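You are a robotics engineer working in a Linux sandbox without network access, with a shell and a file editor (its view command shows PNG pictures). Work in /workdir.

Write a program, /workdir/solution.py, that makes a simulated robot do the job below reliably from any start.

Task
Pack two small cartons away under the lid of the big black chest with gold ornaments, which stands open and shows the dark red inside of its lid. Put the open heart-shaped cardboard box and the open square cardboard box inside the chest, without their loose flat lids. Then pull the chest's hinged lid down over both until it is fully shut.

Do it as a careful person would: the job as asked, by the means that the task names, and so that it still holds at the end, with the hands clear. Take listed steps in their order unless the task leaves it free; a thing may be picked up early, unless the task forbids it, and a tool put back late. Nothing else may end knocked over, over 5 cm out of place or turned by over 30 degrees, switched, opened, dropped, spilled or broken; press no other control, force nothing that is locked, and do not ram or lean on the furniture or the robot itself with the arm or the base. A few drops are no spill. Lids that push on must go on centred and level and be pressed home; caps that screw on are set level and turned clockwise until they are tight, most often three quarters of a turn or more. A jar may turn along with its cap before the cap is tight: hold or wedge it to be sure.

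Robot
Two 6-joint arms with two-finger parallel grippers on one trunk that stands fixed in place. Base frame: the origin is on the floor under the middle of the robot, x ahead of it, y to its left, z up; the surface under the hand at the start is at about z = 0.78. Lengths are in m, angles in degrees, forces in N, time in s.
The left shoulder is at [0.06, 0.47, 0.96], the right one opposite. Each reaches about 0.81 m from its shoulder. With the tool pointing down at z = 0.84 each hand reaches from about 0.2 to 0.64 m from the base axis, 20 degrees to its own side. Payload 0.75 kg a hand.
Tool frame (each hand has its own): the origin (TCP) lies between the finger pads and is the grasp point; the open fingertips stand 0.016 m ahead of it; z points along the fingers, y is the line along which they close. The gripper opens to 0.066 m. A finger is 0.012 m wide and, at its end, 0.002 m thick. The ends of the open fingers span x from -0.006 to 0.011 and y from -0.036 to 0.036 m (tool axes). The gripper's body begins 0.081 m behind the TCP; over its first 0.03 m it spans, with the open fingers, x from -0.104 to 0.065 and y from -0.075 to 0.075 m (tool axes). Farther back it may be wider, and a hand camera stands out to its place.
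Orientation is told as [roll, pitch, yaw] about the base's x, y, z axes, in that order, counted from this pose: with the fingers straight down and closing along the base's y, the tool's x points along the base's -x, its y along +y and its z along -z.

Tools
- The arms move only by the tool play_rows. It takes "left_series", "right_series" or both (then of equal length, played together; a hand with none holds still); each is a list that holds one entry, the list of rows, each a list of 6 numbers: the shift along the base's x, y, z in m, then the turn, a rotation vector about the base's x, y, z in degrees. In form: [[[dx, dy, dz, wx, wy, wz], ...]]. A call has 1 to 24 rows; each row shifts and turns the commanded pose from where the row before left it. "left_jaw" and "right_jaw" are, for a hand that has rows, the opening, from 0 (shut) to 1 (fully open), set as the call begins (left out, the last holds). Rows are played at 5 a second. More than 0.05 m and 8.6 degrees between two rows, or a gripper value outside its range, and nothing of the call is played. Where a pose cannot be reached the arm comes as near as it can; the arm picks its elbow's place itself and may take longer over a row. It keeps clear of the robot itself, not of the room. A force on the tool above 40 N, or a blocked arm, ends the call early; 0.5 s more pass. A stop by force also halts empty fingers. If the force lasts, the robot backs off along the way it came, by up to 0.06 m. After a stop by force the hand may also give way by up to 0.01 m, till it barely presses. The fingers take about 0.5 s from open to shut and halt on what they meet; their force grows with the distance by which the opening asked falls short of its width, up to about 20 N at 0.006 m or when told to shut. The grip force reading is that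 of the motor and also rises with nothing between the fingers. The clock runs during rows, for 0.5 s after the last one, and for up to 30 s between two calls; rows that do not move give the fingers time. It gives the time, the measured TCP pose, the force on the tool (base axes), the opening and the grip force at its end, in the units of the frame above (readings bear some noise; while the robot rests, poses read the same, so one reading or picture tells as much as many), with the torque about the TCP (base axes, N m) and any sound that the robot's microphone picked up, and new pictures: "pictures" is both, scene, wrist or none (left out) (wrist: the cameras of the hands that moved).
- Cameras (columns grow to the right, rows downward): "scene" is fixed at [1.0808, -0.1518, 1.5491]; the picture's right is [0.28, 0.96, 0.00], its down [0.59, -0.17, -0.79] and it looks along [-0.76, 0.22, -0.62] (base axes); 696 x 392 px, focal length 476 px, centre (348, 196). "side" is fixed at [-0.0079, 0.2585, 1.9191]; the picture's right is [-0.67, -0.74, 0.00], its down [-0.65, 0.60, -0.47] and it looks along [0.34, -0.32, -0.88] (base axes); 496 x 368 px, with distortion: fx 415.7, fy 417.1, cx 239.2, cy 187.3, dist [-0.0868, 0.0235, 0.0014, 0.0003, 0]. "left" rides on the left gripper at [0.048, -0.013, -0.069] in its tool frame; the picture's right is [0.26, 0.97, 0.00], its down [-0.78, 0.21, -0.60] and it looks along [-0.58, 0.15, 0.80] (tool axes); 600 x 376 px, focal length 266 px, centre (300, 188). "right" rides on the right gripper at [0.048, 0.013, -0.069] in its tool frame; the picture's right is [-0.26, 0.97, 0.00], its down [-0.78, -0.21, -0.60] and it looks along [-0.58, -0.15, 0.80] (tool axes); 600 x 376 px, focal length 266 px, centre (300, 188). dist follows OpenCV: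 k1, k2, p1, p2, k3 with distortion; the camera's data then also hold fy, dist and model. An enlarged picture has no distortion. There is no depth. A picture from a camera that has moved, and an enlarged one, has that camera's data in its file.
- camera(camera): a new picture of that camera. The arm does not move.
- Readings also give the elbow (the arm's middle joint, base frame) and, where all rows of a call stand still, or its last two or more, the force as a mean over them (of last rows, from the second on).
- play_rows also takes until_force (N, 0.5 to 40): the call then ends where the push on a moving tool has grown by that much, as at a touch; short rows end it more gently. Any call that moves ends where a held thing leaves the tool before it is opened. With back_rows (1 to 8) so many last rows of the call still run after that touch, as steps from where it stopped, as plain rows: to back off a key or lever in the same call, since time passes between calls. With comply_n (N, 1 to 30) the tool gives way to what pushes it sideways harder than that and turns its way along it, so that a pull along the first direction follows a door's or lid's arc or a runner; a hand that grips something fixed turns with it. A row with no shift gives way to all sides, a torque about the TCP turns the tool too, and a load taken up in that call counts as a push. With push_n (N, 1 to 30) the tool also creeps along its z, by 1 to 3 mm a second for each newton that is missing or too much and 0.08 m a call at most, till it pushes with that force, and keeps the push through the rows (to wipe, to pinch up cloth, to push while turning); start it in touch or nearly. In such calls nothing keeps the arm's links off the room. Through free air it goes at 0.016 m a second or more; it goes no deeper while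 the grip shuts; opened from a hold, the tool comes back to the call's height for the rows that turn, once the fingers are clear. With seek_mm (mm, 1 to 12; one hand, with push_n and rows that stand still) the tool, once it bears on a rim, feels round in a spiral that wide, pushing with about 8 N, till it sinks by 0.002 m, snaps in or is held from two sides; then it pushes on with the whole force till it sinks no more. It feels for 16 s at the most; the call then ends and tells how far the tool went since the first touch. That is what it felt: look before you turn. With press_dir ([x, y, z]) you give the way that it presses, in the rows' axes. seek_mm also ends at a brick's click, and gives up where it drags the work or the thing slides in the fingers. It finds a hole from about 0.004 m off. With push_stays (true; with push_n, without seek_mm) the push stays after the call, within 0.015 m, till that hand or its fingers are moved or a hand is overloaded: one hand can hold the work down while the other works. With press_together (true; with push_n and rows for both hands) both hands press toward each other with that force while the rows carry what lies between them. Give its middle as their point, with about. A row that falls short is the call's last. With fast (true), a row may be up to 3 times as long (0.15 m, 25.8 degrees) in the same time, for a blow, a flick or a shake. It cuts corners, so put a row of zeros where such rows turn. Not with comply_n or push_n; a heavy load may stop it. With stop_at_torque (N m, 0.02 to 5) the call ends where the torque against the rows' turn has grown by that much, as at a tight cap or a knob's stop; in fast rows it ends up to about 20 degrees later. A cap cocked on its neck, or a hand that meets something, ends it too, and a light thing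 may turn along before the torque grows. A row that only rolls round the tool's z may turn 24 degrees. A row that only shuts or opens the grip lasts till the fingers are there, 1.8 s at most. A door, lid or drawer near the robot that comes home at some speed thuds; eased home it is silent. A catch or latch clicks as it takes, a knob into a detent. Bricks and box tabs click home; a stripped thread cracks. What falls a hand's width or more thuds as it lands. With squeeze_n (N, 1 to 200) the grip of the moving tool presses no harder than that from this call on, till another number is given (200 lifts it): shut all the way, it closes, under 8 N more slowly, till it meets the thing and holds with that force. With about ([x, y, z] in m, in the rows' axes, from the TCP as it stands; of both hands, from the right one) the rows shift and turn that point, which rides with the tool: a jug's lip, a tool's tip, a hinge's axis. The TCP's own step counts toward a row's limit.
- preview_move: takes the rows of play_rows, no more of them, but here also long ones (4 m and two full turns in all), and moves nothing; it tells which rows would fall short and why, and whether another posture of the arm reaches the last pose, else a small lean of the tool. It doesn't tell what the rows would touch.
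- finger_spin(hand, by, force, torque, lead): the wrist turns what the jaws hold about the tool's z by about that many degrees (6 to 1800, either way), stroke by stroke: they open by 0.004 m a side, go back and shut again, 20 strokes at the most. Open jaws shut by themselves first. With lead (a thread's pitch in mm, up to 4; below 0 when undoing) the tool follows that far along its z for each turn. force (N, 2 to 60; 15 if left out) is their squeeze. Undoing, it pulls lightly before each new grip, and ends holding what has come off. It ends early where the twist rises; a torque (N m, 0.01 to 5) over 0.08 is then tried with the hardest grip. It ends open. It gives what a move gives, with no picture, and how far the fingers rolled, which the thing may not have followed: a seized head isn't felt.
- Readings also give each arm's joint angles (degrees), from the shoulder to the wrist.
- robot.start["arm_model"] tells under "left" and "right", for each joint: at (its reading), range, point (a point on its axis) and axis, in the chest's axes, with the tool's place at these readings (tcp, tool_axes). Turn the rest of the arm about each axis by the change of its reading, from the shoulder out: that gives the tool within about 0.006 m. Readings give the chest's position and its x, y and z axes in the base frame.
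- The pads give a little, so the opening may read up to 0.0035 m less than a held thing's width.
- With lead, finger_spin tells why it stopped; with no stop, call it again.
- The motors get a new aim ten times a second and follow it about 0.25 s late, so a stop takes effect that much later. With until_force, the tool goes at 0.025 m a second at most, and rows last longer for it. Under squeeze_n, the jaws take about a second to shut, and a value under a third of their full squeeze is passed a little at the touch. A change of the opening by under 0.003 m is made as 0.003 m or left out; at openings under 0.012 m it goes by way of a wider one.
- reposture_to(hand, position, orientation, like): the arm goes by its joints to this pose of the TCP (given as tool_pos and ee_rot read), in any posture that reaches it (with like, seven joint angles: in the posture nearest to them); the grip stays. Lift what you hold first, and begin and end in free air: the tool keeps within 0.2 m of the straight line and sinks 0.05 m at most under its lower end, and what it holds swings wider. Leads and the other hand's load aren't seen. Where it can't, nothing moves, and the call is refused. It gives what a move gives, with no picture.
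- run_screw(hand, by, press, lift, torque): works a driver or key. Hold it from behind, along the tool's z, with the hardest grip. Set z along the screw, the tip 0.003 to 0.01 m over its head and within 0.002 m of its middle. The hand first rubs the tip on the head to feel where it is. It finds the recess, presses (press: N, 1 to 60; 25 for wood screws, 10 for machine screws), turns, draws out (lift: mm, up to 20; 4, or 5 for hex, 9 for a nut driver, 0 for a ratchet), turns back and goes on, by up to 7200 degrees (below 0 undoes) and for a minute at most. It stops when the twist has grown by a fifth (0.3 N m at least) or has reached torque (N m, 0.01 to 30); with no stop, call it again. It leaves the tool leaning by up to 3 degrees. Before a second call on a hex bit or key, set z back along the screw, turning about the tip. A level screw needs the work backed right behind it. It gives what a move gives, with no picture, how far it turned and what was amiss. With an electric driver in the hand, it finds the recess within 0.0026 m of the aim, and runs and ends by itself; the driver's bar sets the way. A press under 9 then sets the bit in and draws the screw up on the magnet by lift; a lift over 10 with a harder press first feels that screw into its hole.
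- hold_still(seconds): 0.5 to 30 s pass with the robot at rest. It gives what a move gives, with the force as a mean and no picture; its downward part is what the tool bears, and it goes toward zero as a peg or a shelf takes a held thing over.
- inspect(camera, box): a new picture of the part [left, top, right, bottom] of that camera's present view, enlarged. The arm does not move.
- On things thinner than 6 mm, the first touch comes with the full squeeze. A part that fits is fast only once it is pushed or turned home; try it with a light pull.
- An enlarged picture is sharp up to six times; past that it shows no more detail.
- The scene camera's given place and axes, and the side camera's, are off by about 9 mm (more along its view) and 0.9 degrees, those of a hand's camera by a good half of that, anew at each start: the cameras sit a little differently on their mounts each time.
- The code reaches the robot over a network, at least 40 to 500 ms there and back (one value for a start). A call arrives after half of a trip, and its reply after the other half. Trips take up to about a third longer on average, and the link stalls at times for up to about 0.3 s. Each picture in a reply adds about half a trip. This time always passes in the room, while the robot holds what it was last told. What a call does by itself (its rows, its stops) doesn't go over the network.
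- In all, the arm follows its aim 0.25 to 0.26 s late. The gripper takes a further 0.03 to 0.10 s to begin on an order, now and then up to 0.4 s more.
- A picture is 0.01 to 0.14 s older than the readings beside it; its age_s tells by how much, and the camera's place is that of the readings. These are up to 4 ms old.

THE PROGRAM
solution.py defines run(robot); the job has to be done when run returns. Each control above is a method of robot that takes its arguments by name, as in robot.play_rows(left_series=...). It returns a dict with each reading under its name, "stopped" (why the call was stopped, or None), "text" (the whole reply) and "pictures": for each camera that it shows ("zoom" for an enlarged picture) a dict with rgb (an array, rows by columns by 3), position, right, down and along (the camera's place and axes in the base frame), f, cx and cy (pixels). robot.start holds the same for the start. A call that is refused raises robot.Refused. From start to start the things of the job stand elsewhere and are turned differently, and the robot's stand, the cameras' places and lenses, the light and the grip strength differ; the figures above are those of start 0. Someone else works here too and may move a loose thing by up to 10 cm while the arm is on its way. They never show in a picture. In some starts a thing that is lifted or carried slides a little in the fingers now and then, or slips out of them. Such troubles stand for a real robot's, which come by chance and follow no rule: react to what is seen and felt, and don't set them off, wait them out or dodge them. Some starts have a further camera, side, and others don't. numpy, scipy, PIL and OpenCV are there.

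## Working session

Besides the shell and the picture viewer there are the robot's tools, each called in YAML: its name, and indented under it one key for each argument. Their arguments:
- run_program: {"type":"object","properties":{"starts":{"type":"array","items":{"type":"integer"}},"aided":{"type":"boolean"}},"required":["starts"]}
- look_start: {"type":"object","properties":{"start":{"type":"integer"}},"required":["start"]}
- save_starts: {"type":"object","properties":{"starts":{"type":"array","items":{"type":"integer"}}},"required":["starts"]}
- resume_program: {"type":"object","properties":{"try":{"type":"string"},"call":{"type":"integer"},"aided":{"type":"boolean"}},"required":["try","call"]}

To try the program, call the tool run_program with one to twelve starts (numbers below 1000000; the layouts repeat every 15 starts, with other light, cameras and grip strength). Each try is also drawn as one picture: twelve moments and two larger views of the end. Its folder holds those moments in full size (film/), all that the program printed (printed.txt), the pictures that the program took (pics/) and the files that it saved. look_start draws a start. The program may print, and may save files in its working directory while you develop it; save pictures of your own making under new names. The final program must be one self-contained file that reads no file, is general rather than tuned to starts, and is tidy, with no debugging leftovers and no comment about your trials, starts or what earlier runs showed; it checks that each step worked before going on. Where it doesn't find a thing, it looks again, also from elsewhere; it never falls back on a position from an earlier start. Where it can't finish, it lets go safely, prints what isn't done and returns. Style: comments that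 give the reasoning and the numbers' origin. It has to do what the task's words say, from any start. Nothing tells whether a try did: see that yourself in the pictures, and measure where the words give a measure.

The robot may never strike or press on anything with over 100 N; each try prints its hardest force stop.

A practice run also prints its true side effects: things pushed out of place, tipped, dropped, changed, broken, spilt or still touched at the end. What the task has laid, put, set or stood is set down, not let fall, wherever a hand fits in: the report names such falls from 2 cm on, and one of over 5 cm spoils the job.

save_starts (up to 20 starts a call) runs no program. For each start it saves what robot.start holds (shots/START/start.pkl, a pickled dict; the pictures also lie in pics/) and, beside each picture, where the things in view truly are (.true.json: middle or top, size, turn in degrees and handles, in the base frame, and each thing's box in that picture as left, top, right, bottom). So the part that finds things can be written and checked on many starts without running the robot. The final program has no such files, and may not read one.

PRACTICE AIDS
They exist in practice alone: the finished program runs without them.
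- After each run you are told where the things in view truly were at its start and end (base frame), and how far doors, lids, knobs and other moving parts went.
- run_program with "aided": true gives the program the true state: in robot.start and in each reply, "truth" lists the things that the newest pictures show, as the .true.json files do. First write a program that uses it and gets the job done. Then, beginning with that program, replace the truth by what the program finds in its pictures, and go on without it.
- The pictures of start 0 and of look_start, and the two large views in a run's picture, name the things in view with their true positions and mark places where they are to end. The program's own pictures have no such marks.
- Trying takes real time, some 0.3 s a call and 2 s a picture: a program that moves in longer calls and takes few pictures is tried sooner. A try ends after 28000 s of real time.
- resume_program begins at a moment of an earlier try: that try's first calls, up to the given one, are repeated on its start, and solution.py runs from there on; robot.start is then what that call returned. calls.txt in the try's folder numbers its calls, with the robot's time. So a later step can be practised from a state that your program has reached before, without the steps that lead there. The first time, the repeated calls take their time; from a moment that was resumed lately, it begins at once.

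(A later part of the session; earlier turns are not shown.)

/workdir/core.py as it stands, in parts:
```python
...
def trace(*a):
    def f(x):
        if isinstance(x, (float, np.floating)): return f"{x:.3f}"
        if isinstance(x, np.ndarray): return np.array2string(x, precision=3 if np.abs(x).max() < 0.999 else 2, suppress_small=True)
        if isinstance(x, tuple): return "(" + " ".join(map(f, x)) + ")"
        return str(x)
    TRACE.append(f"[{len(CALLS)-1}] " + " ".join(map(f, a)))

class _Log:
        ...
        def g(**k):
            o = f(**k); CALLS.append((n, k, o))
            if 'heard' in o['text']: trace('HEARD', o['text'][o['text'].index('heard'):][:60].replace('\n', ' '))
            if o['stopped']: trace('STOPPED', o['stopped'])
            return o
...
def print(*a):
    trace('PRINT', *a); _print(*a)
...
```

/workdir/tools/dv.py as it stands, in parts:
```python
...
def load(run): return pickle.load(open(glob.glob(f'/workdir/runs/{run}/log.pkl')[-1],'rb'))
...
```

```bash
cd /workdir/tools && cat > health.py <<'E'
from dv import *
import os,re
num=lambda s:[float(x) for x in re.findall(r'-?\d+\.?\d*',s)]
for run in sorted(os.listdir('/workdir/runs')):
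    if not any(run.startswith(a) for a in sys.argv[1:]): continue
    L=load(run); T=open(f'/workdir/runs/{run}/trace.txt').read(); g=lambda p:[num(x) for x in re.findall(r'\] '+p+r' (.*)',T)]
    cal=[v[-1] for v in g('calibrate')]; ld=np.array(g('load')); gr=np.array(g('at grip')); fl=np.array(g('at floor')); tr=np.array([v[:2] for v in g('track chest')]); lo=g('lid out')
    F=max(np.linalg.norm(o[h+'_contact_force']) for n,k,o in L[1:] for h in('left','right')); Fz=max(o[h+'_contact_force'][2] for n,k,o in L[6:] for h in('left','right'))
    print(run.split('start')[1],'cal',min(cal),'load',ld[:,6].min(),'slides',[round(z) for z in ld[:,2] if z>2],'grip',np.abs(gr[:,:3]).max().round(1),'floor',np.abs(fl[:,:3]).max().round(1),'chest',tr[tr[:,1]>.08,0].min(),tr[-1,0],'F',round(F),Fz,'plan',[round(v[0]*1000) for v in g('placing')],'room',min(v[-2] for v in g('travel')),'out',lo and round(lo[-1][2]),'thud',T.count('thud'))
E
python health.py 019; grep -E "load|PRINT|plan " ../runs/019_start77/trace.txt | sed 's/  */ /g' | cut -c1-110 | sed -n '9,24p'
```

```text
73 cal 0.948 load 0.725 slides [4, 4] grip 0.6 floor 1.0 chest 0.618 0.784 F 36 7.9 plan [6, 9] room 0.034 out -7 thud 1
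75 cal 0.901 load 0.713 slides [] grip 1.3 floor 1.1 chest 0.561 0.7 F 35 6.7 plan [3, 10] room 0.035 out -4 thud 1
76 cal 0.902 load 0.553 slides [4] grip 1.2 floor 1.1 chest 0.634 0.723 F 30 8.0 plan [6, 9] room 0.035 out -5 thud 1
77 cal 0.915 load 0.704 slides [4, 6] grip 2.4 floor 1.0 chest 0.61 0.782 F 33 10.4 plan [7, 8] room 0.03 out -4 thud 1
78 cal 0.932 load 0.671 slides [6, 6] grip 1.6 floor 2.0 chest 0.626 0.742 F 29 10.6 plan [6, 10] room 0.036 out -2 thud 1
79 cal 0.863 load 0.721 slides [] grip 0.7 floor 2.0 chest 0.662 0.736 F 35 13.5 plan [-1, 8] room 0.035 out -4 thud 1
[51] plan right 0.006 [-0.035 0. 0.033] 0.000
[53] plan right 0.006 [-0.035 0. 0.033] 0.000
[72] load [-0.74 -0.27 4.38] [-0.08 1.33 0.33] 0.798 0.000 0.001
[76] load [-0.19 -0.05 6.42] [-0.03 1.45 0.04] 0.782 0.000 0.001
[76] PRINT Trying again: the square box has slid too far down the fingers.
[85] load [ 0.003 0.024 -0.076] [-0.043 -0.012 -0.04 ] 0.863 0.000 0.001
[93] plan right 0.006 [-0.035 0. 0.033] 0.000
[94] plan right 0.006 [-0.035 0. 0.033] 0.000
[113] load [-0.001 -0.231 0.093] [ 0.033 -0.263 0.345] 0.814 0.000 0.001
[117] load [ 0.009 -0.031 0.013] [-0.105 0.003 0.022] 0.779 0.000 0.001
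[118] load [ 0.074 0.131 -0.307] [-0.14 0.104 -0.035] 0.801 0.000 0.001
[121] load [ 0.005 -0.002 -0.032] [-0.019 -0.014 0.009] 0.790 0.000 0.001
[126] load [0.095 0.047 0.104] [ 0.111 -0.109 -0.154] 0.819 0.000 0.001
[129] load [-0.042 -0.062 0.199] [0.101 0.039 0.054] 0.704 0.000 0.001
[141] PRINT Both boxes stand in the chest.
[174] PRINT The lid is shut.
```

```bash
cd /workdir && wc -l parts/* && cat parts/10_models.py parts/20_shapes.py
```

```text
  183 parts/10_models.py
  105 parts/20_shapes.py
  140 parts/30_vision.py
   47 parts/35_find.py
  212 parts/40_arm.py
   62 parts/40_arm0.py
  151 parts/50_belief.py
  467 parts/60_job.py
  101 parts/70_lid.py
   33 parts/90_dev.py
 1501 total
import itertools
from collections import namedtuple

import cv2
import numpy as np
from scipy.spatial.transform import Rotation

DEG = np.pi / 180

# ---------------------------------------------------------------------------
# Sizes, in metres. They were measured by fitting wire frames to pictures and
# are good to about a millimetre. Only shapes are known here, no places.
# ---------------------------------------------------------------------------

TABLE_Z = 0.78                    # from the robot's description

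# The chest's frame lies in the middle of its footprint, x toward the hinge.
CHEST_TOP = 0.100
CHEST_FLOOR = 0.006
OPENING = (0.090, 0.095)          # half sizes in x and y
RED_LIP = (0.0974, 0.1022)        # outer edge of the red lip round the opening
GOLD_RIM = (0.106, 0.111)         # outer edge of the gold rim round the lip
OUTER_WALL = (0.0987, 0.1035)
RIM_UNDERSIDE = 0.0924
LINING_BOTTOM = 0.088             # the red lining reaches down to here
WALL_FRAME = (0.0103, 0.0785)     # a gold line on each wall: its margin, and the height of its top

# The lid's frame lies on the hinge: -x runs to its free edge, z out of its top.
HINGE = (0.098, 0.0, 0.100)
LID_LENGTH = 0.195
LID_HALF_WIDTH = 0.1015
# The red plate, the block on it and that block's cap: half sizes, and the height of each one's top.
LID_LAYERS = (((LID_LENGTH / 2, LID_HALF_WIDTH), 0.0047), ((0.0770, 0.0745), 0.0366), ((0.0812, 0.0796), 0.0427))
CAP_PANEL = (0.0740, 0.0724)      # the black panel inside the cap's gold border
LID_HEIGHT = 0.048                # with the ornament in the middle of the cap
LID_OPEN = 100 * DEG

# Right half of the heart's outline from its tip to its notch, about the middle
# of the smallest circle that holds it.
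HEART_HALF = np.array([
    (0, -39.3), (9.6, -28.8), (19.6, -17.8), (28.0, -7.3), (33.2, 0.2), (35.8, 7.0), (35.9, 14.0),
    (33.3, 20.0), (29.1, 24.6), (23.5, 27.4), (17.0, 28.1), (10.4, 26.5), (4.8, 21.9), (0, 15.6)]) / 1000
WALL = 0.0025                     # of both cartons, and their floors too

# The hand, in the tool frame.
FULL_OPENING = 0.066
TIP_Z = 0.0146                    # how far the fingertips stand ahead of the TCP
# Cross sections of a finger: z, least and greatest x, and how far its pad and
# its back lie outside the pad's tip.
FINGER = np.array([
    (TIP_Z, -0.0023, 0.0080, 0.0, 0.0),
    (-0.015, -0.0121, 0.0140, 0.0025, 0.0129),
    (-0.035, -0.0190, 0.0190, 0.004, 0.026),
    (-0.052, -0.0270, 0.0270, 0.004, 0.030),
    (-0.073, -0.0270, 0.0270, 0.004, 0.030)])
# Blocks that enclose the rest of it, as opposite corners: the fingers' rail,
# the camera, the housing opposite the camera, and the wrist.
HAND_BLOCKS = [
    ((-0.022, -0.076, -0.105), (0.022, 0.076, -0.079)),
    ((0.041, -0.024, -0.096), (0.065, 0.024, -0.073)),
    ((-0.115, -0.022, -0.137), (-0.050, 0.022, -0.095)),
    ((-0.042, -0.042, -0.200), (0.042, 0.042, -0.085))]
WRIST_TO_TCP = 0.200              # from the arm model, like the two links below
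UPPER_ARM, FOREARM = 0.3058, 0.300
# Stretched out the links span 0.606 m. Up to 0.595 m the elbow stays bent by
# 22 degrees, so that the hand can still follow a straight line.
REACH = 0.595
# The elbow's friction of nearly 4 N m reads as a force along the arm, the more the
# straighter it is. Up to this stretch (bent by 44 degrees) that stays under the 40 N stop.
EASY_REACH = 0.562


# ---------------------------------------------------------------------------
# Geometry. A pose is a 4 x 4 matrix.
# ---------------------------------------------------------------------------

def frame(position=(0, 0, 0), rotation=(0, 0, 0)):
    """The pose at this position, turned by this rotation vector."""
    pose = np.eye(4)
    pose[:3, :3] = Rotation.from_rotvec(rotation).as_matrix()
    pose[:3, 3] = position
    return pose


def upright(x, y, yaw, z=TABLE_Z):
    return frame((x, y, z), (0, 0, yaw))


def raised(pose, height):
    return frame((0, 0, height)) @ pose


def apply(pose, points):
    return np.asarray(points) @ pose[:3, :3].T + pose[:3, 3]


def inverse(pose):
    return np.linalg.inv(pose)


def rotation_of(pose):
    return Rotation.from_matrix(pose[:3, :3]).as_rotvec()


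def yaw_of(pose):
    return np.arctan2(pose[1, 0], pose[0, 0])


def wrapped(angle):
    return (angle + np.pi) % (2 * np.pi) - np.pi


def nudged(pose, change):
    """The pose shifted by change[:3] and turned about its own origin by change[3:]."""
    moved = frame(rotation=change[3:]) @ pose
    moved[:3, 3] = pose[:3, 3] + change[:3]
    return moved


def difference(target, pose):
    """The change that nudges pose onto target."""
    return np.r_[target[:3, 3] - pose[:3, 3], rotation_of(target @ inverse(pose))]


FINGERS_DOWN = np.diag([-1.0, 1.0, -1.0, 1.0])


def tool_pose(x, y, z, lean_x=0.0, lean_y=0.0, yaw=0.0):
    """The tool pointing down, first turned by yaw and then leant about a level axis."""
    return frame((x, y, z), (lean_x, lean_y, 0)) @ frame(rotation=(0, 0, yaw)) @ FINGERS_DOWN


def lid_frame(chest, angle):
    return chest @ frame(HINGE, (0, angle, 0))


def rectangle(half, z):
    return np.array([(-half[0], -half[1], z), (-half[0], half[1], z),
                     (half[0], half[1], z), (half[0], -half[1], z)])


def block_surface(low, high, step=0.011):
    """Points that cover the faces of a block."""
    axes = [np.linspace(a, b, int(np.ceil((b - a) / step)) + 1) for a, b in zip(low, high)]
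    points = np.array(list(itertools.product(*axes)))
    return points[np.isclose(points, low).any(1) | np.isclose(points, high).any(1)]


def finger_points(opening, depths):
    """The corners of one finger's cross sections at these values of z."""
    z, x0, x1, pad, back = (np.interp(-np.asarray(depths), -FINGER[:, 0], c) for c in FINGER.T)
    return np.concatenate([np.c_[x, opening / 2 + y, z] for x in (x0, x1) for y in (pad, back)])


HAND_BODY = np.concatenate([block_surface(low, high, 0.016) for low, high in HAND_BLOCKS])


def hand_points(opening):
    finger = finger_points(opening, np.linspace(TIP_Z, FINGER[-1, 0], 12))
    return np.concatenate([finger, finger * (1, -1, 1), HAND_BODY])


def chest_blocks(chest, lid_angle):
    """The chest as blocks (pose, one corner, the opposite corner): four walls and the lid."""
    (ox, oy), (gx, gy) = OPENING, GOLD_RIM
    walls = [((-gx, -gy), (-ox, gy)), ((ox, -gy), (gx, gy)),
             ((-gx, -gy), (gx, -oy)), ((-gx, oy), (gx, gy))]
    blocks = [(chest, (*low, 0), (*high, CHEST_TOP)) for low, high in walls]
    return blocks + [(lid_frame(chest, lid_angle), (-LID_LENGTH, -LID_HALF_WIDTH, 0),
                      (0, LID_HALF_WIDTH, LID_HEIGHT))]


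def clearance(points, blocks):
    """The least distance from the points to the blocks, below zero where they overlap."""
    least = np.inf
    for pose, low, high in blocks:
        local = (points - pose[:3, 3]) @ pose[:3, :3]
        beyond = np.maximum(local - high, low - local)
        outside = np.sqrt((np.maximum(beyond, 0) ** 2).sum(-1))
        least = min(least, (outside + np.minimum(beyond.max(-1), 0)).min())
    return least


# ---------------------------------------------------------------------------
# Wire frames: the edges that a thing shows and the faces that hide edges.
# ---------------------------------------------------------------------------

def pieces(corners, length, closed=False):
    """A polyline cut into pieces of about this length, as an array (piece, end, xyz)."""
    corners = np.asarray(corners, float)
    ends = np.roll(corners, -1, 0) if closed else corners[1:]
    cut = []
    for a, b in zip(corners, ends):
        line = np.linspace(a, b, max(1, round(np.linalg.norm(b - a) / length)) + 1)
        cut += zip(line[:-1], line[1:])
    return np.array(cut)


def band(ring_a, ring_b):
    """The triangles that join two closed rings of equally many corners."""
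    next_a, next_b = np.roll(ring_a, -1, 0), np.roll(ring_b, -1, 0)
    return np.r_[np.stack([ring_a, next_a, ring_b], 1), np.stack([next_a, next_b, ring_b], 1)]


def fan(ring):
    """The triangles that fill a ring."""
    return np.stack([ring, np.roll(ring, -1, 0), np.broadcast_to(ring.mean(0), ring.shape)], 1)


def in_sight(points, eye, faces):
    """Which points no triangle hides from the eye (the Moeller-Trumbore ray test)."""
    if len(faces) == 0:
        return np.ones(len(points), bool)
    rays = points - eye
    side_a, side_b, offset = faces[:, 1] - faces[:, 0], faces[:, 2] - faces[:, 0], eye - faces[:, 0]
    normal = np.cross(side_a, side_b)
    slope = -rays @ normal.T + 1e-18
    u = rays @ np.cross(side_b, offset).T / slope
    v = rays @ np.cross(offset, side_a).T / slope
    way = (offset * normal).sum(1) / slope
    # A face that lies within half a millimetre of a point is the point's own.
    before = way < 1 - 0.0005 / np.linalg.norm(rays, axis=1, keepdims=True)
    return ~((u >= 0) & (v >= 0) & (u + v <= 1) & (way > 0) & before).any(1)


class Shape:
    """Edges and faces of a thing. Its key edges show in any light, the others only help."""

    def __init__(self, key_edges, other_edges, faces):
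        key_edges = np.concatenate(key_edges)
        self.edges = np.concatenate([key_edges, *other_edges])
        self.key = np.arange(len(self.edges)) < len(key_edges)
        self.faces = np.concatenate(faces)


def lid_shape():
    edges, faces, bottom = [], [], 0.0
    for half, top in LID_LAYERS:
        under, over = (rectangle(half, z) - (LID_LENGTH / 2, 0, 0) for z in (bottom, top))
        edges += [pieces(ring, 0.025, True) for ring in (under, over)]
        faces += [fan(under), fan(over), band(under, over)]
        bottom = top
    edges.append(pieces(rectangle(CAP_PANEL, bottom) - (LID_LENGTH / 2, 0, 0), 0.025, True))
    return Shape(edges, [], faces)


def chest_shape():
    """The chest without its lid."""
    opening, lip, rim = (rectangle(half, CHEST_TOP) for half in (OPENING, RED_LIP, GOLD_RIM))
    underside, foot = rectangle(GOLD_RIM, RIM_UNDERSIDE), rectangle(OUTER_WALL, 0)
    # The side along the hinge is left out of the key edges: the lid covers it.
    key = [pieces(opening, 0.025, True)] + [pieces(np.roll(r, 1, 0), 0.025) for r in (lip, rim)]
    others = [pieces(r, 0.025, True) for r in (underside, foot, rectangle(OPENING, LINING_BOTTOM))]
    margin, top = WALL_FRAME
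    for a, b in zip(foot, np.roll(foot, -1, 0)):
        along = (b - a) / np.linalg.norm(b - a) * margin
        line = np.array([a + along, b - along, b - along, a + along]) + np.outer((margin, margin, top, top), (0, 0, 1))
        others += [pieces(line, 0.035, True), pieces([a, a + (0, 0, RIM_UNDERSIDE)], 0.03)]
    faces = [band(opening, rim), band(rim, underside), band(rectangle(OUTER_WALL, CHEST_TOP), foot),
             band(opening, rectangle(OPENING, 0))]
    return Shape(key, others, faces)


def inset(outline, by):
    """A counter-clockwise outline moved inward by this much."""
    ahead = np.roll(outline, -1, 0) - outline
    inward = ahead[:, ::-1] * (-1, 1) / np.linalg.norm(ahead, axis=1, keepdims=True)
    before = np.roll(inward, 1, 0)
    return outline + by * (inward + before) / (1 + (inward * before).sum(1, keepdims=True))


def carton_shape(outline, height, wall, creases):
    """An open carton. creases are the corners of its outline that show as upright edges."""
    def ring(line, z):
        return np.c_[line, np.full(len(line), z)]

    inner = inset(outline, wall)
    top, top_in, foot, floor = ring(outline, height), ring(inner, height), ring(outline, 0), ring(inner, wall)
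    others = [pieces(r, 0.012, True) for r in (foot, floor)]
    others += [pieces([a[k], b[k]], 0.012) for k in creases for a, b in ((top, foot), (top_in, floor))]
    faces = [band(top, top_in), band(top, foot), band(top_in, floor), fan(floor), fan(foot)]
    return Shape([pieces(r, 0.012, True) for r in (top, top_in)], others, faces)


SQUARE_OUTLINE = np.array([(-1, -1), (1, -1), (1, 1), (-1, 1)]) * 0.036
HEART_OUTLINE = np.r_[HEART_HALF, HEART_HALF[-2:0:-1] * (-1, 1)]
```

```bash
cd /workdir && cat parts/30_vision.py parts/35_find.py
```

```text
# ---------------------------------------------------------------------------
# Pictures
# ---------------------------------------------------------------------------

# An edge with this slope (of the logarithm, per pixel) counts half. It is some three times the table's pattern.
CONTRAST = 0.08
# Clutter bears out about 0.4 of any wire frame, the thing itself 0.6 to 0.9.
CHANCE, GOOD_FIT = 0.4, 0.53


class View:
    """A hand camera's picture, with the hand's pose as read and the fingers' opening."""

    def __init__(self, picture, reading, opening):
        self.reading, self.opening = reading, opening
        self.focal = picture["f"]
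        self.centre = np.array([picture["cx"], picture["cy"]]) - 0.5
        # In logarithms an edge is as strong in shadow as in light. The 12 grey
        # levels that are added keep the grain of the darkest parts down.
        image = np.log(picture["rgb"].astype(np.float32) + 12)
        fine, coarse = (cv2.GaussianBlur(image, (0, 0), sigma) for sigma in (0.7, 2.5))
        # A soft lens flattens all edges. How much is told by what more blur does to the steepest
        # ones: a ratio of 2.6 is that of a sharp camera, and others are scaled up to match it.
        ratio = np.divide(*(np.percentile(np.hypot(*np.gradient(i.mean(2))), 99.5) + 1e-6 for i in (fine, coarse)))
        self.image = fine * np.float32(np.sqrt((2.6 ** 2 - 1) / (np.clip(ratio, 1.8, 2.6) ** 2 - 1)))
        self.free = np.ones(self.image.shape[:2], np.float32)

    def pixels(self, camera, points):
        local = (points - camera[:3, 3]) @ camera[:3, :3]
        return local[..., :2] / np.maximum(local[..., 2:], 0.005) * self.focal + self.centre

    def hide_fingers(self, mount):
        """Marks the part of the picture that the fingers cover, with 4 pixels to spare."""
        covered = np.zeros(self.free.shape, np.uint8)
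        for side, depths in itertools.product((1, -1), zip(FINGER[:-1, 0], FINGER[1:, 0])):
            corners = self.pixels(mount, finger_points(self.opening, depths) * (1, side, 1))
            cv2.fillConvexPoly(covered, cv2.convexHull(corners.round().astype(np.int32)), 1)
        self.free = 1 - cv2.dilate(covered, np.ones((9, 9))).astype(np.float32)


def sample(image, pixels):
    """The image at these pixels, zero outside it."""
    flat = pixels.reshape(len(pixels), -1, 2).astype(np.float32)
    values = cv2.remap(image, flat, None, cv2.INTER_LINEAR, borderMode=cv2.BORDER_CONSTANT)
    return values.reshape(pixels.shape[:-1] + image.shape[2:])


def edges_beside(view, ends, span):
    """Looks for edges that run alongside pieces of line, up to span pixels to either side.

    Gives each piece's normal, the offsets and weights (0 to 1) of the edges
    found along it, and whether the piece itself lies in the free picture.
    Colour is averaged along a piece first, so grain and specks count little.
    """
    run = ends[:, 1] - ends[:, 0]
    normal = run[:, ::-1] * (-1, 1) / (np.linalg.norm(run, axis=1, keepdims=True) + 1e-9)
    steps = np.arange(-span - 2, span + 3)
    along = np.linspace(0.1, 0.9, 8)
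    pixels = (ends[:, None, None, 0] + along[:, None] * run[:, None, None]
              + steps[:, None, None] * normal[:, None, None])
    profile = sample(view.image, pixels).mean(2)
    free = sample(view.free, pixels).min(2) > 0.99
    slope = np.linalg.norm(profile[:, 2:] - profile[:, :-2], axis=2) / 2 * (free[:, 2:] & free[:, :-2])
    left, middle, right = slope[:, :-2], slope[:, 1:-1], slope[:, 2:]
    peak = (middle > left) & (middle >= right) & (left > 0) & (right > 0)
    offset = steps[2:-2] + peak * 0.5 * (right - left) / np.maximum(2 * middle - left - right, 1e-6)
    weight = peak * middle ** 2 / (middle ** 2 + CONTRAST ** 2)
    return normal, offset, weight, free[:, span:span + 5].all(1)


def align(views, project, covariance, span, starts=1):
    """Finds the parameters that lay a wire frame on the edges in the pictures.

    project(view, parameters) gives the pieces' ends in pixels. The parameters
    are expected round zero with this covariance, and the edges within span
    pixels of one of so many starts. Returns the parameters, their new covariance and,
    for each piece, how well an edge bears it out (0 to 1; NaN if out of the picture).
    """
    basis = np.linalg.cholesky(covariance).T
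    size, random = len(basis), np.random.default_rng(0)

    def measure(guess, span):
        """How the pieces move with the parameters, and the edges beside them."""
        parts = []
        for view in views:
            ends = project(view, guess @ basis)
            normal, offset, weight, seen = edges_beside(view, ends, span)
            moves = [project(view, guess @ basis + 1e-3 * b) - ends for b in basis]
            jacobian = np.stack([(m.mean(1) * normal).sum(1) / 1e-3 for m in moves], 1)
            parts.append((jacobian, offset, weight, seen))
        return [np.concatenate(p) for p in zip(*parts)]

    def improve(guess, span, tries):
        """Many edges run side by side, so least squares start from many random tries."""
        jacobian, offset, weight, seen = measure(guess, span)
        jacobian[~weight.any(1)] = 0
        shifts, rows = np.arange(-span - 3, span + 3.1, 0.5), np.arange(len(offset))

        def matcher(width):
            match = weight[:, None] * np.exp(-0.5 * ((shifts[:, None] - offset[:, None]) / width) ** 2)
            support, target = match.max(2), np.take_along_axis(offset, match.argmax(2), 1)

            def matches(steps):
                columns = np.clip(((steps @ jacobian.T - shifts[0]) * 2 + 0.5).astype(int), 0, len(shifts) - 1)
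                return support[rows, columns], target[rows, columns]
            return matches

        # The tries are drawn so that most of them stay inside the span.
        tight = np.eye(size) + jacobian.T @ jacobian / (1 + weight.any(1).sum()) / (span / 3) ** 2
        steps = random.multivariate_normal(np.zeros(size), np.linalg.inv(tight), tries)
        steps[0] = 0
        for width, keep in ((2.5, 300), (1.5, 100), (1.0, 30), (1.0, 1)):
            matches = matcher(width)
            score = matches(steps)[0].sum(1) - 0.5 * ((guess + steps) ** 2).sum(1)
            steps = steps[np.argsort(-score)[:keep]]
            for _ in range(3):
                support, target = matches(steps)
                weighted = jacobian.T * support[:, None] / 0.7 ** 2     # an edge is good to 0.7 pixels
                certainty = weighted @ jacobian + np.eye(size)
                steps = np.linalg.solve(certainty, weighted @ target[..., None] - guess[:, None])[..., 0]
        return guess + steps[0], certainty[0], np.where(seen, matches(steps)[0][0], np.nan)

    def settle(guess):
        for width, tries in ((span, 12000), (min(span, 12), 4000), (4, 1)):
            guess, certainty, support = improve(guess, width, tries)
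        return guess, certainty, support

    fits = map(settle, np.r_[np.zeros((1, size)), random.normal(size=(starts - 1, size))])
    guess, certainty, support = max(fits, key=lambda fit: np.nansum(fit[2] - CHANCE) - 0.5 * fit[0] @ fit[0])
    return guess @ basis, basis.T @ np.linalg.solve(certainty, basis), support


def finger_edges(opening):
    """The outlines of the fingers' last 30 mm as the hand's own camera sees them."""
    tip, root = (finger_points(opening - 0.0008, [z]) for z in FINGER[:2, 0])
    # Corner 0 is the pad's far edge, 2 its near edge and 3 the back's near edge.
    outline = pieces([root[0], tip[0], tip[2], root[3]], 0.005)
    return np.r_[outline, outline * (1, -1, 1)]


def edge_maps(view, slack):
    """For each of 8 directions, how clear an edge runs that way within slack pixels."""
    x, y = np.meshgrid(np.arange(-6, 7), np.arange(-6, 7))
    maps = []
    for angle in np.arange(8) * np.pi / 8:
        along, across = x * np.cos(angle) + y * np.sin(angle), y * np.cos(angle) - x * np.sin(angle)
        kernel = across * np.exp(-0.5 * (across / 0.8) ** 2 - 0.5 * (along / 2.5) ** 2)
        slope = np.linalg.norm(cv2.filter2D(view.image, -1, kernel / (kernel * across).sum()), axis=2)
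        maps.append(cv2.dilate(slope ** 2 / (slope ** 2 + CONTRAST ** 2), np.ones((2 * slack + 1,) * 2)))
    # Clutter answers in all directions, a true edge not across itself.
    return np.array(maps) - 0.5 * np.roll(maps, 4, 0)


def grid(middle, half_size, step):
    """Places (x, y) that cover a rectangle."""
    axes = [m + np.arange(-h, h + step / 2, step) for m, h in zip(middle, half_size)]
    return np.array(list(itertools.product(*axes)))


def sweep(view, camera, edges, places, yaws, z, slack, count):
    """Tries level edges at all these places and yaws; gives the best few (x, y, yaw), 2 cm apart."""
    maps = np.pad(edge_maps(view, slack) * view.free, ((0, 0), (1, 1), (1, 1)))
    last = np.array(maps.shape[:0:-1]) - 1
    shifts = (np.c_[places, np.zeros(len(places))] @ camera[:3, :3]).astype(np.float32)
    scores = []
    for yaw in yaws:
        local = apply(inverse(camera) @ upright(0, 0, yaw, z), edges).astype(np.float32)
        middle, run = local.mean(1) + shifts[:, None], local[:, 1] - local[:, 0]
        ray = middle[..., :2] / np.maximum(middle[..., 2:], 0.005)
        run = run[:, :2] - ray * run[:, 2:]
        direction = np.round(np.arctan2(run[..., 1], run[..., 0]) * 8 / np.pi).astype(int) % 8
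        pixel = np.clip(ray * view.focal + view.centre + 1.5, 0, last).astype(int)
        scores.append(maps[direction, pixel[..., 1], pixel[..., 0]].mean(1))
    scores, best = np.array(scores), []
    while len(best) < count and scores.max() > 0:
        which, where = np.unravel_index(scores.argmax(), scores.shape)
        best.append((*places[where], yaws[which]))
        scores[:, np.linalg.norm(places - places[where], axis=1) < 0.02] = 0
    return best


def ochre(view, camera, points):
    """How much yellower than blue the picture is at these points, as a logarithm."""
    colour = sample(view.image, view.pixels(camera, points))
    return colour[..., :2].mean(-1) - colour[..., 2]
```

```bash
cd /workdir && cat parts/35_find.py parts/40_arm.py parts/50_belief.py
```

```text
def edge_maps(view, slack):
    """For each of 8 directions, how clear an edge runs that way within slack pixels."""
    x, y = np.meshgrid(np.arange(-6, 7), np.arange(-6, 7))
    maps = []
    for angle in np.arange(8) * np.pi / 8:
        along, across = x * np.cos(angle) + y * np.sin(angle), y * np.cos(angle) - x * np.sin(angle)
        kernel = across * np.exp(-0.5 * (across / 0.8) ** 2 - 0.5 * (along / 2.5) ** 2)
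        slope = np.linalg.norm(cv2.filter2D(view.image, -1, kernel / (kernel * across).sum()), axis=2)
        maps.append(cv2.dilate(slope ** 2 / (slope ** 2 + CONTRAST ** 2), np.ones((2 * slack + 1,) * 2)))
    # Clutter answers in all directions, a true edge not across itself.
    return np.array(maps) - 0.5 * np.roll(maps, 4, 0)


def grid(middle, half_size, step):
    """Places (x, y) that cover a rectangle."""
    axes = [m + np.arange(-h, h + step / 2, step) for m, h in zip(middle, half_size)]
    return np.array(list(itertools.product(*axes)))


def sweep(view, camera, edges, places, yaws, z, slack, count):
    """Tries level edges at all these places and yaws; gives the best few (x, y, yaw), 2 cm apart."""
    maps = np.pad(edge_maps(view, slack) * view.free, ((0, 0), (1, 1), (1, 1)))
    last = np.array(maps.shape[:0:-1]) - 1
    shifts = (np.c_[places, np.zeros(len(places))] @ camera[:3, :3]).astype(np.float32)
    scores = []
    for yaw in yaws:
        local = apply(inverse(camera) @ upright(0, 0, yaw, z), edges).astype(np.float32)
        middle, run = local.mean(1) + shifts[:, None], local[:, 1] - local[:, 0]
        ray = middle[..., :2] / np.maximum(middle[..., 2:], 0.005)
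        run = run[:, :2] - ray * run[:, 2:]
        direction = np.round(np.arctan2(run[..., 1], run[..., 0]) * 8 / np.pi).astype(int) % 8
        pixel = np.clip(ray * view.focal + view.centre + 1.5, 0, last).astype(int)
        scores.append(maps[direction, pixel[..., 1], pixel[..., 0]].mean(1))
    scores, best = np.array(scores), []
    while len(best) < count and scores.max() > 0:
        which, where = np.unravel_index(scores.argmax(), scores.shape)
        best.append((*places[where], yaws[which]))
        scores[:, np.linalg.norm(places - places[where], axis=1) < 0.02] = 0
    return best


def ochre(view, camera, points):
    """How much yellower than blue the picture is at these points, as a logarithm."""
    colour = sample(view.image, view.pixels(camera, points))
    return colour[..., :2].mean(-1) - colour[..., 2]


# ---------------------------------------------------------------------------
# The arms
# ---------------------------------------------------------------------------

class Mishap(Exception):
    """A step has not worked out."""


class ForceStop(Mishap):
    """The robot has ended a move because it reads too much force."""


class Arm:
    """One arm. Poses given to it are true ones: it allows for the error of its readings."""

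    def __init__(self, robot, name, side, error):
        self.robot, self.name, self.side = robot, name, side
        self.error = error          # kept up to date by Belief
        start = robot.start
        self.shoulder = np.array(start["chest position"]) + start["arm_model"][name]["point"][1]
        self.take(start)
        self.command = self.reading
        self.jaw = None
        self.load = None            # a carton in the fingers
        picture = start["pictures"][name]
        camera = frame(picture["position"])
        axes = np.array([picture[axis] for axis in ("right", "down", "along")]).T
        camera[:3, :3] = Rotation.from_matrix(axes).as_matrix()
        self.stated_mount = self.mount = inverse(self.reading) @ camera

    def take(self, reply):
        """Notes the readings in a reply, and the picture if it has one."""
        pose = frame(reply[self.name + "_tool_pos"])
        pose[:3, :3] = Rotation.from_euler("xyz", reply[self.name + "_ee_rot"], degrees=True).as_matrix()
        self.reading = pose @ FINGERS_DOWN
        self.opening = reply[self.name + "_gripper_width"]
        # In free air friction reads as up to 13 N upward; more is a touch.
        self.touching = reply[self.name + "_contact_force"][2] > 14
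        picture = reply.get("pictures", {}).get(self.name)
        self.view = None if picture is None else View(picture, self.reading, self.opening)

    @property
    def pose(self):
        return nudged(self.reading, self.error)

    @property
    def camera(self):
        return self.pose @ self.mount

    def calibrate(self, views):
        """Finds where the camera truly sits from where it shows the open fingers; tells if it has.

        It is off by some 5 mm and 0.3 degrees in each axis, up to 50 pixels at the fingertips.
        """
        def project(view, change):
            return view.pixels(nudged(self.stated_mount, change), finger_edges(view.opening))

        change, _, support = align(views, project, np.diag([0.005] * 3 + [0.3 * DEG] * 3) ** 2, 60, 4)
        self.mount = nudged(self.stated_mount, change)
        trace("calibrate", change[:3] * 1000, np.nanmean(support))
        return np.nanmean(support) > GOOD_FIT

    # What the joints allow

    def wrist_offset(self, pose):
        return pose[:3, 3] - WRIST_TO_TCP * pose[:3, 2] - self.shoulder

    def stretch(self, pose):
        return np.linalg.norm(self.wrist_offset(pose))

    def heading(self, point):
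        return np.arctan2(point[1] - self.shoulder[1], point[0] - self.shoulder[0])

    def wrist_angles(self, pose):
        """How far the wrist is bent and the hand is rolled, with the elbow up."""
        out, along = self.wrist_offset(pose), pose[:3, 2]
        span = np.linalg.norm(out)
        cosine = (span ** 2 + FOREARM ** 2 - UPPER_ARM ** 2) / (2 * span * FOREARM)
        droop = np.arccos(np.clip(cosine, -1, 1)) - np.arcsin(out[2] / span)
        forearm = np.r_[out[:2] / np.linalg.norm(out[:2]) * np.cos(droop), -np.sin(droop)]
        axis = np.cross(forearm, along)
        return np.arccos(forearm @ along), np.arctan2(np.cross(axis, pose[:3, 1]) @ along, axis @ pose[:3, 1])

    def reaches(self, pose):
        """The wrist bends to 126 degrees and rolls to 175, and spins about when it is straight."""
        if not 0.22 < self.stretch(pose) <= REACH:
            return False
        bend, roll = self.wrist_angles(pose)
        return 12 * DEG < bend < 122 * DEG and abs(roll) < 155 * DEG

    def eased(self, pose, *ends):
        """The pose, leant outward till it stretches the arm little, or no more than these other poses do."""
        reach = np.clip(max(map(self.stretch, ends)) + 0.001, EASY_REACH, REACH)
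        out = self.wrist_offset(pose)
        axis = np.array([out[1], -out[0], 0]) / np.linalg.norm(out[:2])
        for _ in range(30):
            if self.stretch(pose) <= reach:
                break
            pose = nudged(pose, np.r_[0, 0, 0, axis * DEG])
        return pose

    def above(self, pose, height):
        return self.eased(raised(pose, height), pose)

    def route(self, start, end, step=0.03):
        """Poses from start to end, a row apart. The hand rolls the way that its joint allows."""
        def numbers(pose):
            axis = np.cross((0, 0, -1), pose[:3, 2])
            lean = axis * np.arccos(np.clip(-pose[2, 2], -1, 1)) / max(np.linalg.norm(axis), 1e-9)
            yaw = yaw_of(frame(rotation=-lean) @ pose @ FINGERS_DOWN)
            heading = self.heading(self.shoulder + self.wrist_offset(pose))
            return np.r_[pose[:3, 3], lean[:2], heading + wrapped(yaw - heading)]

        first = numbers(start)
        way = numbers(end) - first
        turn = np.linalg.norm(way[3:5]) + abs(way[5])
        rows = int(max(np.linalg.norm(way[:3]) / step, turn / (step * 200 * DEG))) + 1
        return [tool_pose(*(first + way * (k + 1) / rows)) for k in range(rows)]

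    # Moving

    def rows_through(self, commands, step):
        """The rows that take the commanded pose through these ones."""
        rows = []
        for command in commands:
            for pose in self.route(self.command, command, step):
                change = difference(pose, self.command)
                rows.append([float(value) for value in np.r_[change[:3], change[3:] / DEG]])
                self.command = pose
        return rows

    def rows_to(self, poses):
        return self.rows_through([nudged(pose, -self.error) for pose in poses], 0.032)

    def persist(self, rows, jaw=None, look=False):
        """Plays rows(). Near full stretch friction alone can stop a move, which is then taken up again."""
        for tries_left in (2, 1, 0):
            try:
                return play({self: rows()}, jaw, look)
            except ForceStop:
                if not tries_left or self.stretch(self.pose) < EASY_REACH - 0.015:
                    raise

    def move(self, poses, jaw=None, look=False):
        """Goes through these poses, from the nearest one on. Joint friction leaves the hand up to 2 cm off."""
        def rows():
            gaps = [np.linalg.norm(difference(pose, self.pose) * np.repeat((1, WRIST_TO_TCP), 3)) for pose in poses]
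            return self.rows_to(poses[np.argmin(gaps):])

        self.persist(rows, jaw, look)

    def shift_to(self, *poses, step=0.008):
        """Asks for the way from where the hand truly is, which carries the friction's share along."""
        def rows():
            # Friction and weight account for 4.5 cm at full stretch; more means that the hand is held up.
            if np.linalg.norm(self.command[:3, 3] - self.reading[:3, 3]) > 0.06:
                raise Mishap(f"the {self.name} hand does not follow")
            return self.rows_through([nudged(self.command, difference(pose, self.pose)) for pose in poses], step)

        self.persist(rows)

    def glide(self, pose, tolerance=0.002, stage=0.025):
        """Goes straight and exactly to a pose, in stages that each make up for the last one's miss.

        The last stage is a short one, so that an overshoot is small where it matters.
        """
        start = self.pose
        way = difference(pose, start)
        length = np.linalg.norm(way[:3])
        for left in np.arange(0.008, length - 0.008, stage)[::-1]:
            self.shift_to(self.eased(nudged(start, way * (1 - left / length)), start, pose))
        for _ in range(4):
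            self.shift_to(pose)
            if self.touching or np.linalg.norm(self.pose[:3, 3] - pose[:3, 3]) < tolerance:
                break

    def set_jaw(self, jaw):
        """The fingers take up to a second with their delay, which the still rows give them."""
        play({self: [STILL] * 4}, jaw)

    def look(self):
        """The hand camera's view from where the arm rests."""
        if self.view is None:
            play({self: []}, look=True)
        self.view.hide_fingers(self.mount)
        return self.view


STILL = [0.0] * 6


def play(rows, jaw=None, look=False):
    """Plays rows for one arm or both, 24 to a call; a stop raises a Mishap."""
    # The arms follow 0.25 s late and a picture is up to 0.14 s old: a still row lets them catch up.
    count = max(len(r) for r in rows.values()) + 1
    for first in range(0, count, 24):
        call = {"pictures": "wrist"} if look and first + 24 >= count else {}
        for arm, series in rows.items():
            call[arm.name + "_series"] = [(series + [STILL] * count)[first:min(first + 24, count)]]
            if jaw is not None:
                call[arm.name + "_jaw"] = arm.jaw = jaw
        reply = arm.robot.play_rows(**call)
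        for arm in rows:
            arm.take(reply)
            if reply["stopped"]:
                arm.command = arm.reading
        if reply["stopped"]:
            if "force" in reply["stopped"]:
                raise ForceStop("a move met too much force")
            raise Mishap(f"a move was {reply['stopped']}")


# ---------------------------------------------------------------------------
# What is known about the places of things
# ---------------------------------------------------------------------------

class Thing:
    """Something that stands level. Its x, y and yaw are numbers of the Belief."""

    DRIFT = np.array([0.001, 0.001, 0.3 * DEG])     # allowed between two pictures
    SPREAD = np.array([0.03, 0.03, 8 * DEG])        # of a new guess

    def __init__(self, name, shape, belief, first):
        self.name, self.shape, self.key = name, shape, shape.key
        self.slot = first + np.arange(len(self.DRIFT))
        self.place = belief.state[first:first + len(self.DRIFT)]
        self.z = TABLE_Z
        self.found = False

    @property
    def pose(self):
        return upright(*self.place[:3], self.z)

    def edges(self, place, z):
        return apply(upright(*place, z), self.shape.edges)

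    def faces(self, place, z):
        return apply(upright(*place, z), self.shape.faces)


class Chest(Thing):
    """Its fourth number is the lid's angle."""

    DRIFT = np.r_[Thing.DRIFT, 0.2 * DEG]
    SPREAD = np.r_[Thing.SPREAD, 4 * DEG]

    def __init__(self, belief, first):
        super().__init__("chest", chest_shape(), belief, first)
        self.lid = lid_shape()
        self.key = np.r_[self.key, np.zeros(len(self.lid.edges), bool)]

    @property
    def lid_angle(self):
        return self.place[3]

    @property
    def shut(self):
        """The angle is measured to about a degree, and nothing in the chest could prop the lid that little."""
        return abs(self.lid_angle) < 3 * DEG

    def edges(self, place, z):
        return np.r_[super().edges(place[:3], z), apply(lid_frame(upright(*place[:3], z), place[3]), self.lid.edges)]

    def faces(self, place, z):
        return np.r_[super().faces(place[:3], z), apply(lid_frame(upright(*place[:3], z), place[3]), self.lid.faces)]


class Carton(Thing):
    def __init__(self, name, belief, first, outline, height, creases, walls, yaws):
        """walls: the points (x, y, direction) of the outline where a wall may be pinched."""
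        super().__init__(name, carton_shape(outline, height, WALL, creases), belief, first)
        self.outline, self.height, self.walls, self.yaws = outline, height, walls, yaws
        rings = [pieces(np.c_[outline, np.full(len(outline), z)], 0.018, True)[:, 0] for z in (0, height)]
        self.hull = np.concatenate(rings)
        self.rim = pieces(np.c_[inset(outline, WALL / 2), np.full(len(outline), height)], 0.006, True)
        self.held = None            # its pose in the tool frame while it is carried

    @property
    def inside(self):
        return self.found and self.z > TABLE_Z

    def block(self):
        return self.pose, self.hull.min(0), self.hull.max(0)

    def rim_glow(self, view, camera, pose):
        """By how much, as a logarithm, the rim outshines what lies 5 mm to either side of it."""
        across = np.cross(self.rim[:, 1] - self.rim[:, 0], (0, 0, 1))
        across *= 0.005 / np.linalg.norm(across, axis=1, keepdims=True)
        points = self.rim.mean(1, keepdims=True) + across[:, None] * np.array([[-1], [0], [1]])
        pixels = view.pixels(camera, apply(pose, points))
        light = sample(view.image, pixels)[sample(view.free, pixels).min(1) > 0.99][..., :2].mean(-1)
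        return np.median(light @ (-0.5, 1, -0.5)) if len(light) else 0.0


Sighting = namedtuple("Sighting", "arm state covariance support seen")


class Belief:
    """A Kalman filter over the errors of both hands' readings and the places of three things.

    One picture of a thing of known shape tells how the hand stands to it. The
    readings are good in position (4 mm) and poor in angle (2.5 degrees), so
    pictures from several places sort out whose error is whose.
    """

    HAND_ERROR = np.r_[[0.004] * 3, [2.5 * DEG] * 3]
    # From one posture to a like one the errors change by about the first amount,
    # and by the second more for each quarter turn of the fingers' direction.
    HAND_DRIFT = np.r_[[0.002] * 3, [0.8 * DEG] * 3]
    TURN_DRIFT = np.r_[[0.010] * 3, [2.5 * DEG] * 3]

    def __init__(self):
        self.state = np.zeros(22)
        self.covariance = np.diag(np.r_[self.HAND_ERROR, self.HAND_ERROR, np.ones(10)] ** 2)
        self.directions = {1: np.array([0, 0, -1.0]), -1: np.array([0, 0, -1.0])}

    @staticmethod
    def hand_slot(side):
        return slice(0, 6) if side > 0 else slice(6, 12)

    def sighting(self, arm, thing, screens, span, guess=None, z=None):
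        """Fits a thing to a hand's view, starting from where it is believed to be.

        The numbers that a guess gives (the others being NaN) are taken afresh from
        it. screens are faces of other things that may hide it. Nothing is changed yet.
        """
        view, state, covariance = arm.look(), self.state.copy(), self.covariance.copy()
        slots = np.r_[np.arange(len(state))[self.hand_slot(arm.side)], thing.slot]
        turn = np.linalg.norm(view.reading[:3, 2] - self.directions[arm.side]) / np.sqrt(2)
        covariance[slots, slots] += np.r_[np.hypot(self.HAND_DRIFT, turn * self.TURN_DRIFT), thing.DRIFT] ** 2
        if guess is not None:
            given = np.isfinite(guess)
            fresh = thing.slot[given]
            state[fresh], covariance[fresh, :], covariance[:, fresh] = np.array(guess)[given], 0, 0
            covariance[fresh, fresh] = thing.SPREAD[given] ** 2
        z = thing.z if z is None else z
        faces = np.concatenate([thing.faces(state[thing.slot], z), *screens])
        shown = in_sight(thing.edges(state[thing.slot], z).mean(1), arm.camera[:3, 3], faces)
        if not (shown & thing.key).any():
            return Sighting(arm, state, covariance, 0.0, 0.0)

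        def project(view, change):
            numbers = state[slots] + change
            return view.pixels(nudged(view.reading, numbers[:6]) @ arm.mount, thing.edges(numbers[6:], z)[shown])

        before = covariance[np.ix_(slots, slots)]
        change, after, support = align([view], project, before, span + int(30 * turn), 1 + int(6 * turn))
        gain = covariance[:, slots] @ np.linalg.inv(before)
        return Sighting(arm, state + gain @ change, covariance - gain @ (before - after) @ gain.T,
                        *rating(support, thing.key, shown))

    def accept(self, sighting):
        self.state[:], self.covariance = sighting.state, sighting.covariance
        self.directions[sighting.arm.side] = sighting.arm.reading[:3, 2]


def rating(support, key, shown):
    """How well the edges in sight are borne out, and what share of the key edges is in sight."""
    seen = np.isfinite(support)
    weight = seen * np.where(key[shown], 1.0, 0.5)
    return np.nansum(support * weight) / max(weight.sum(), 1), (seen & key[shown]).sum() / key.sum()
```

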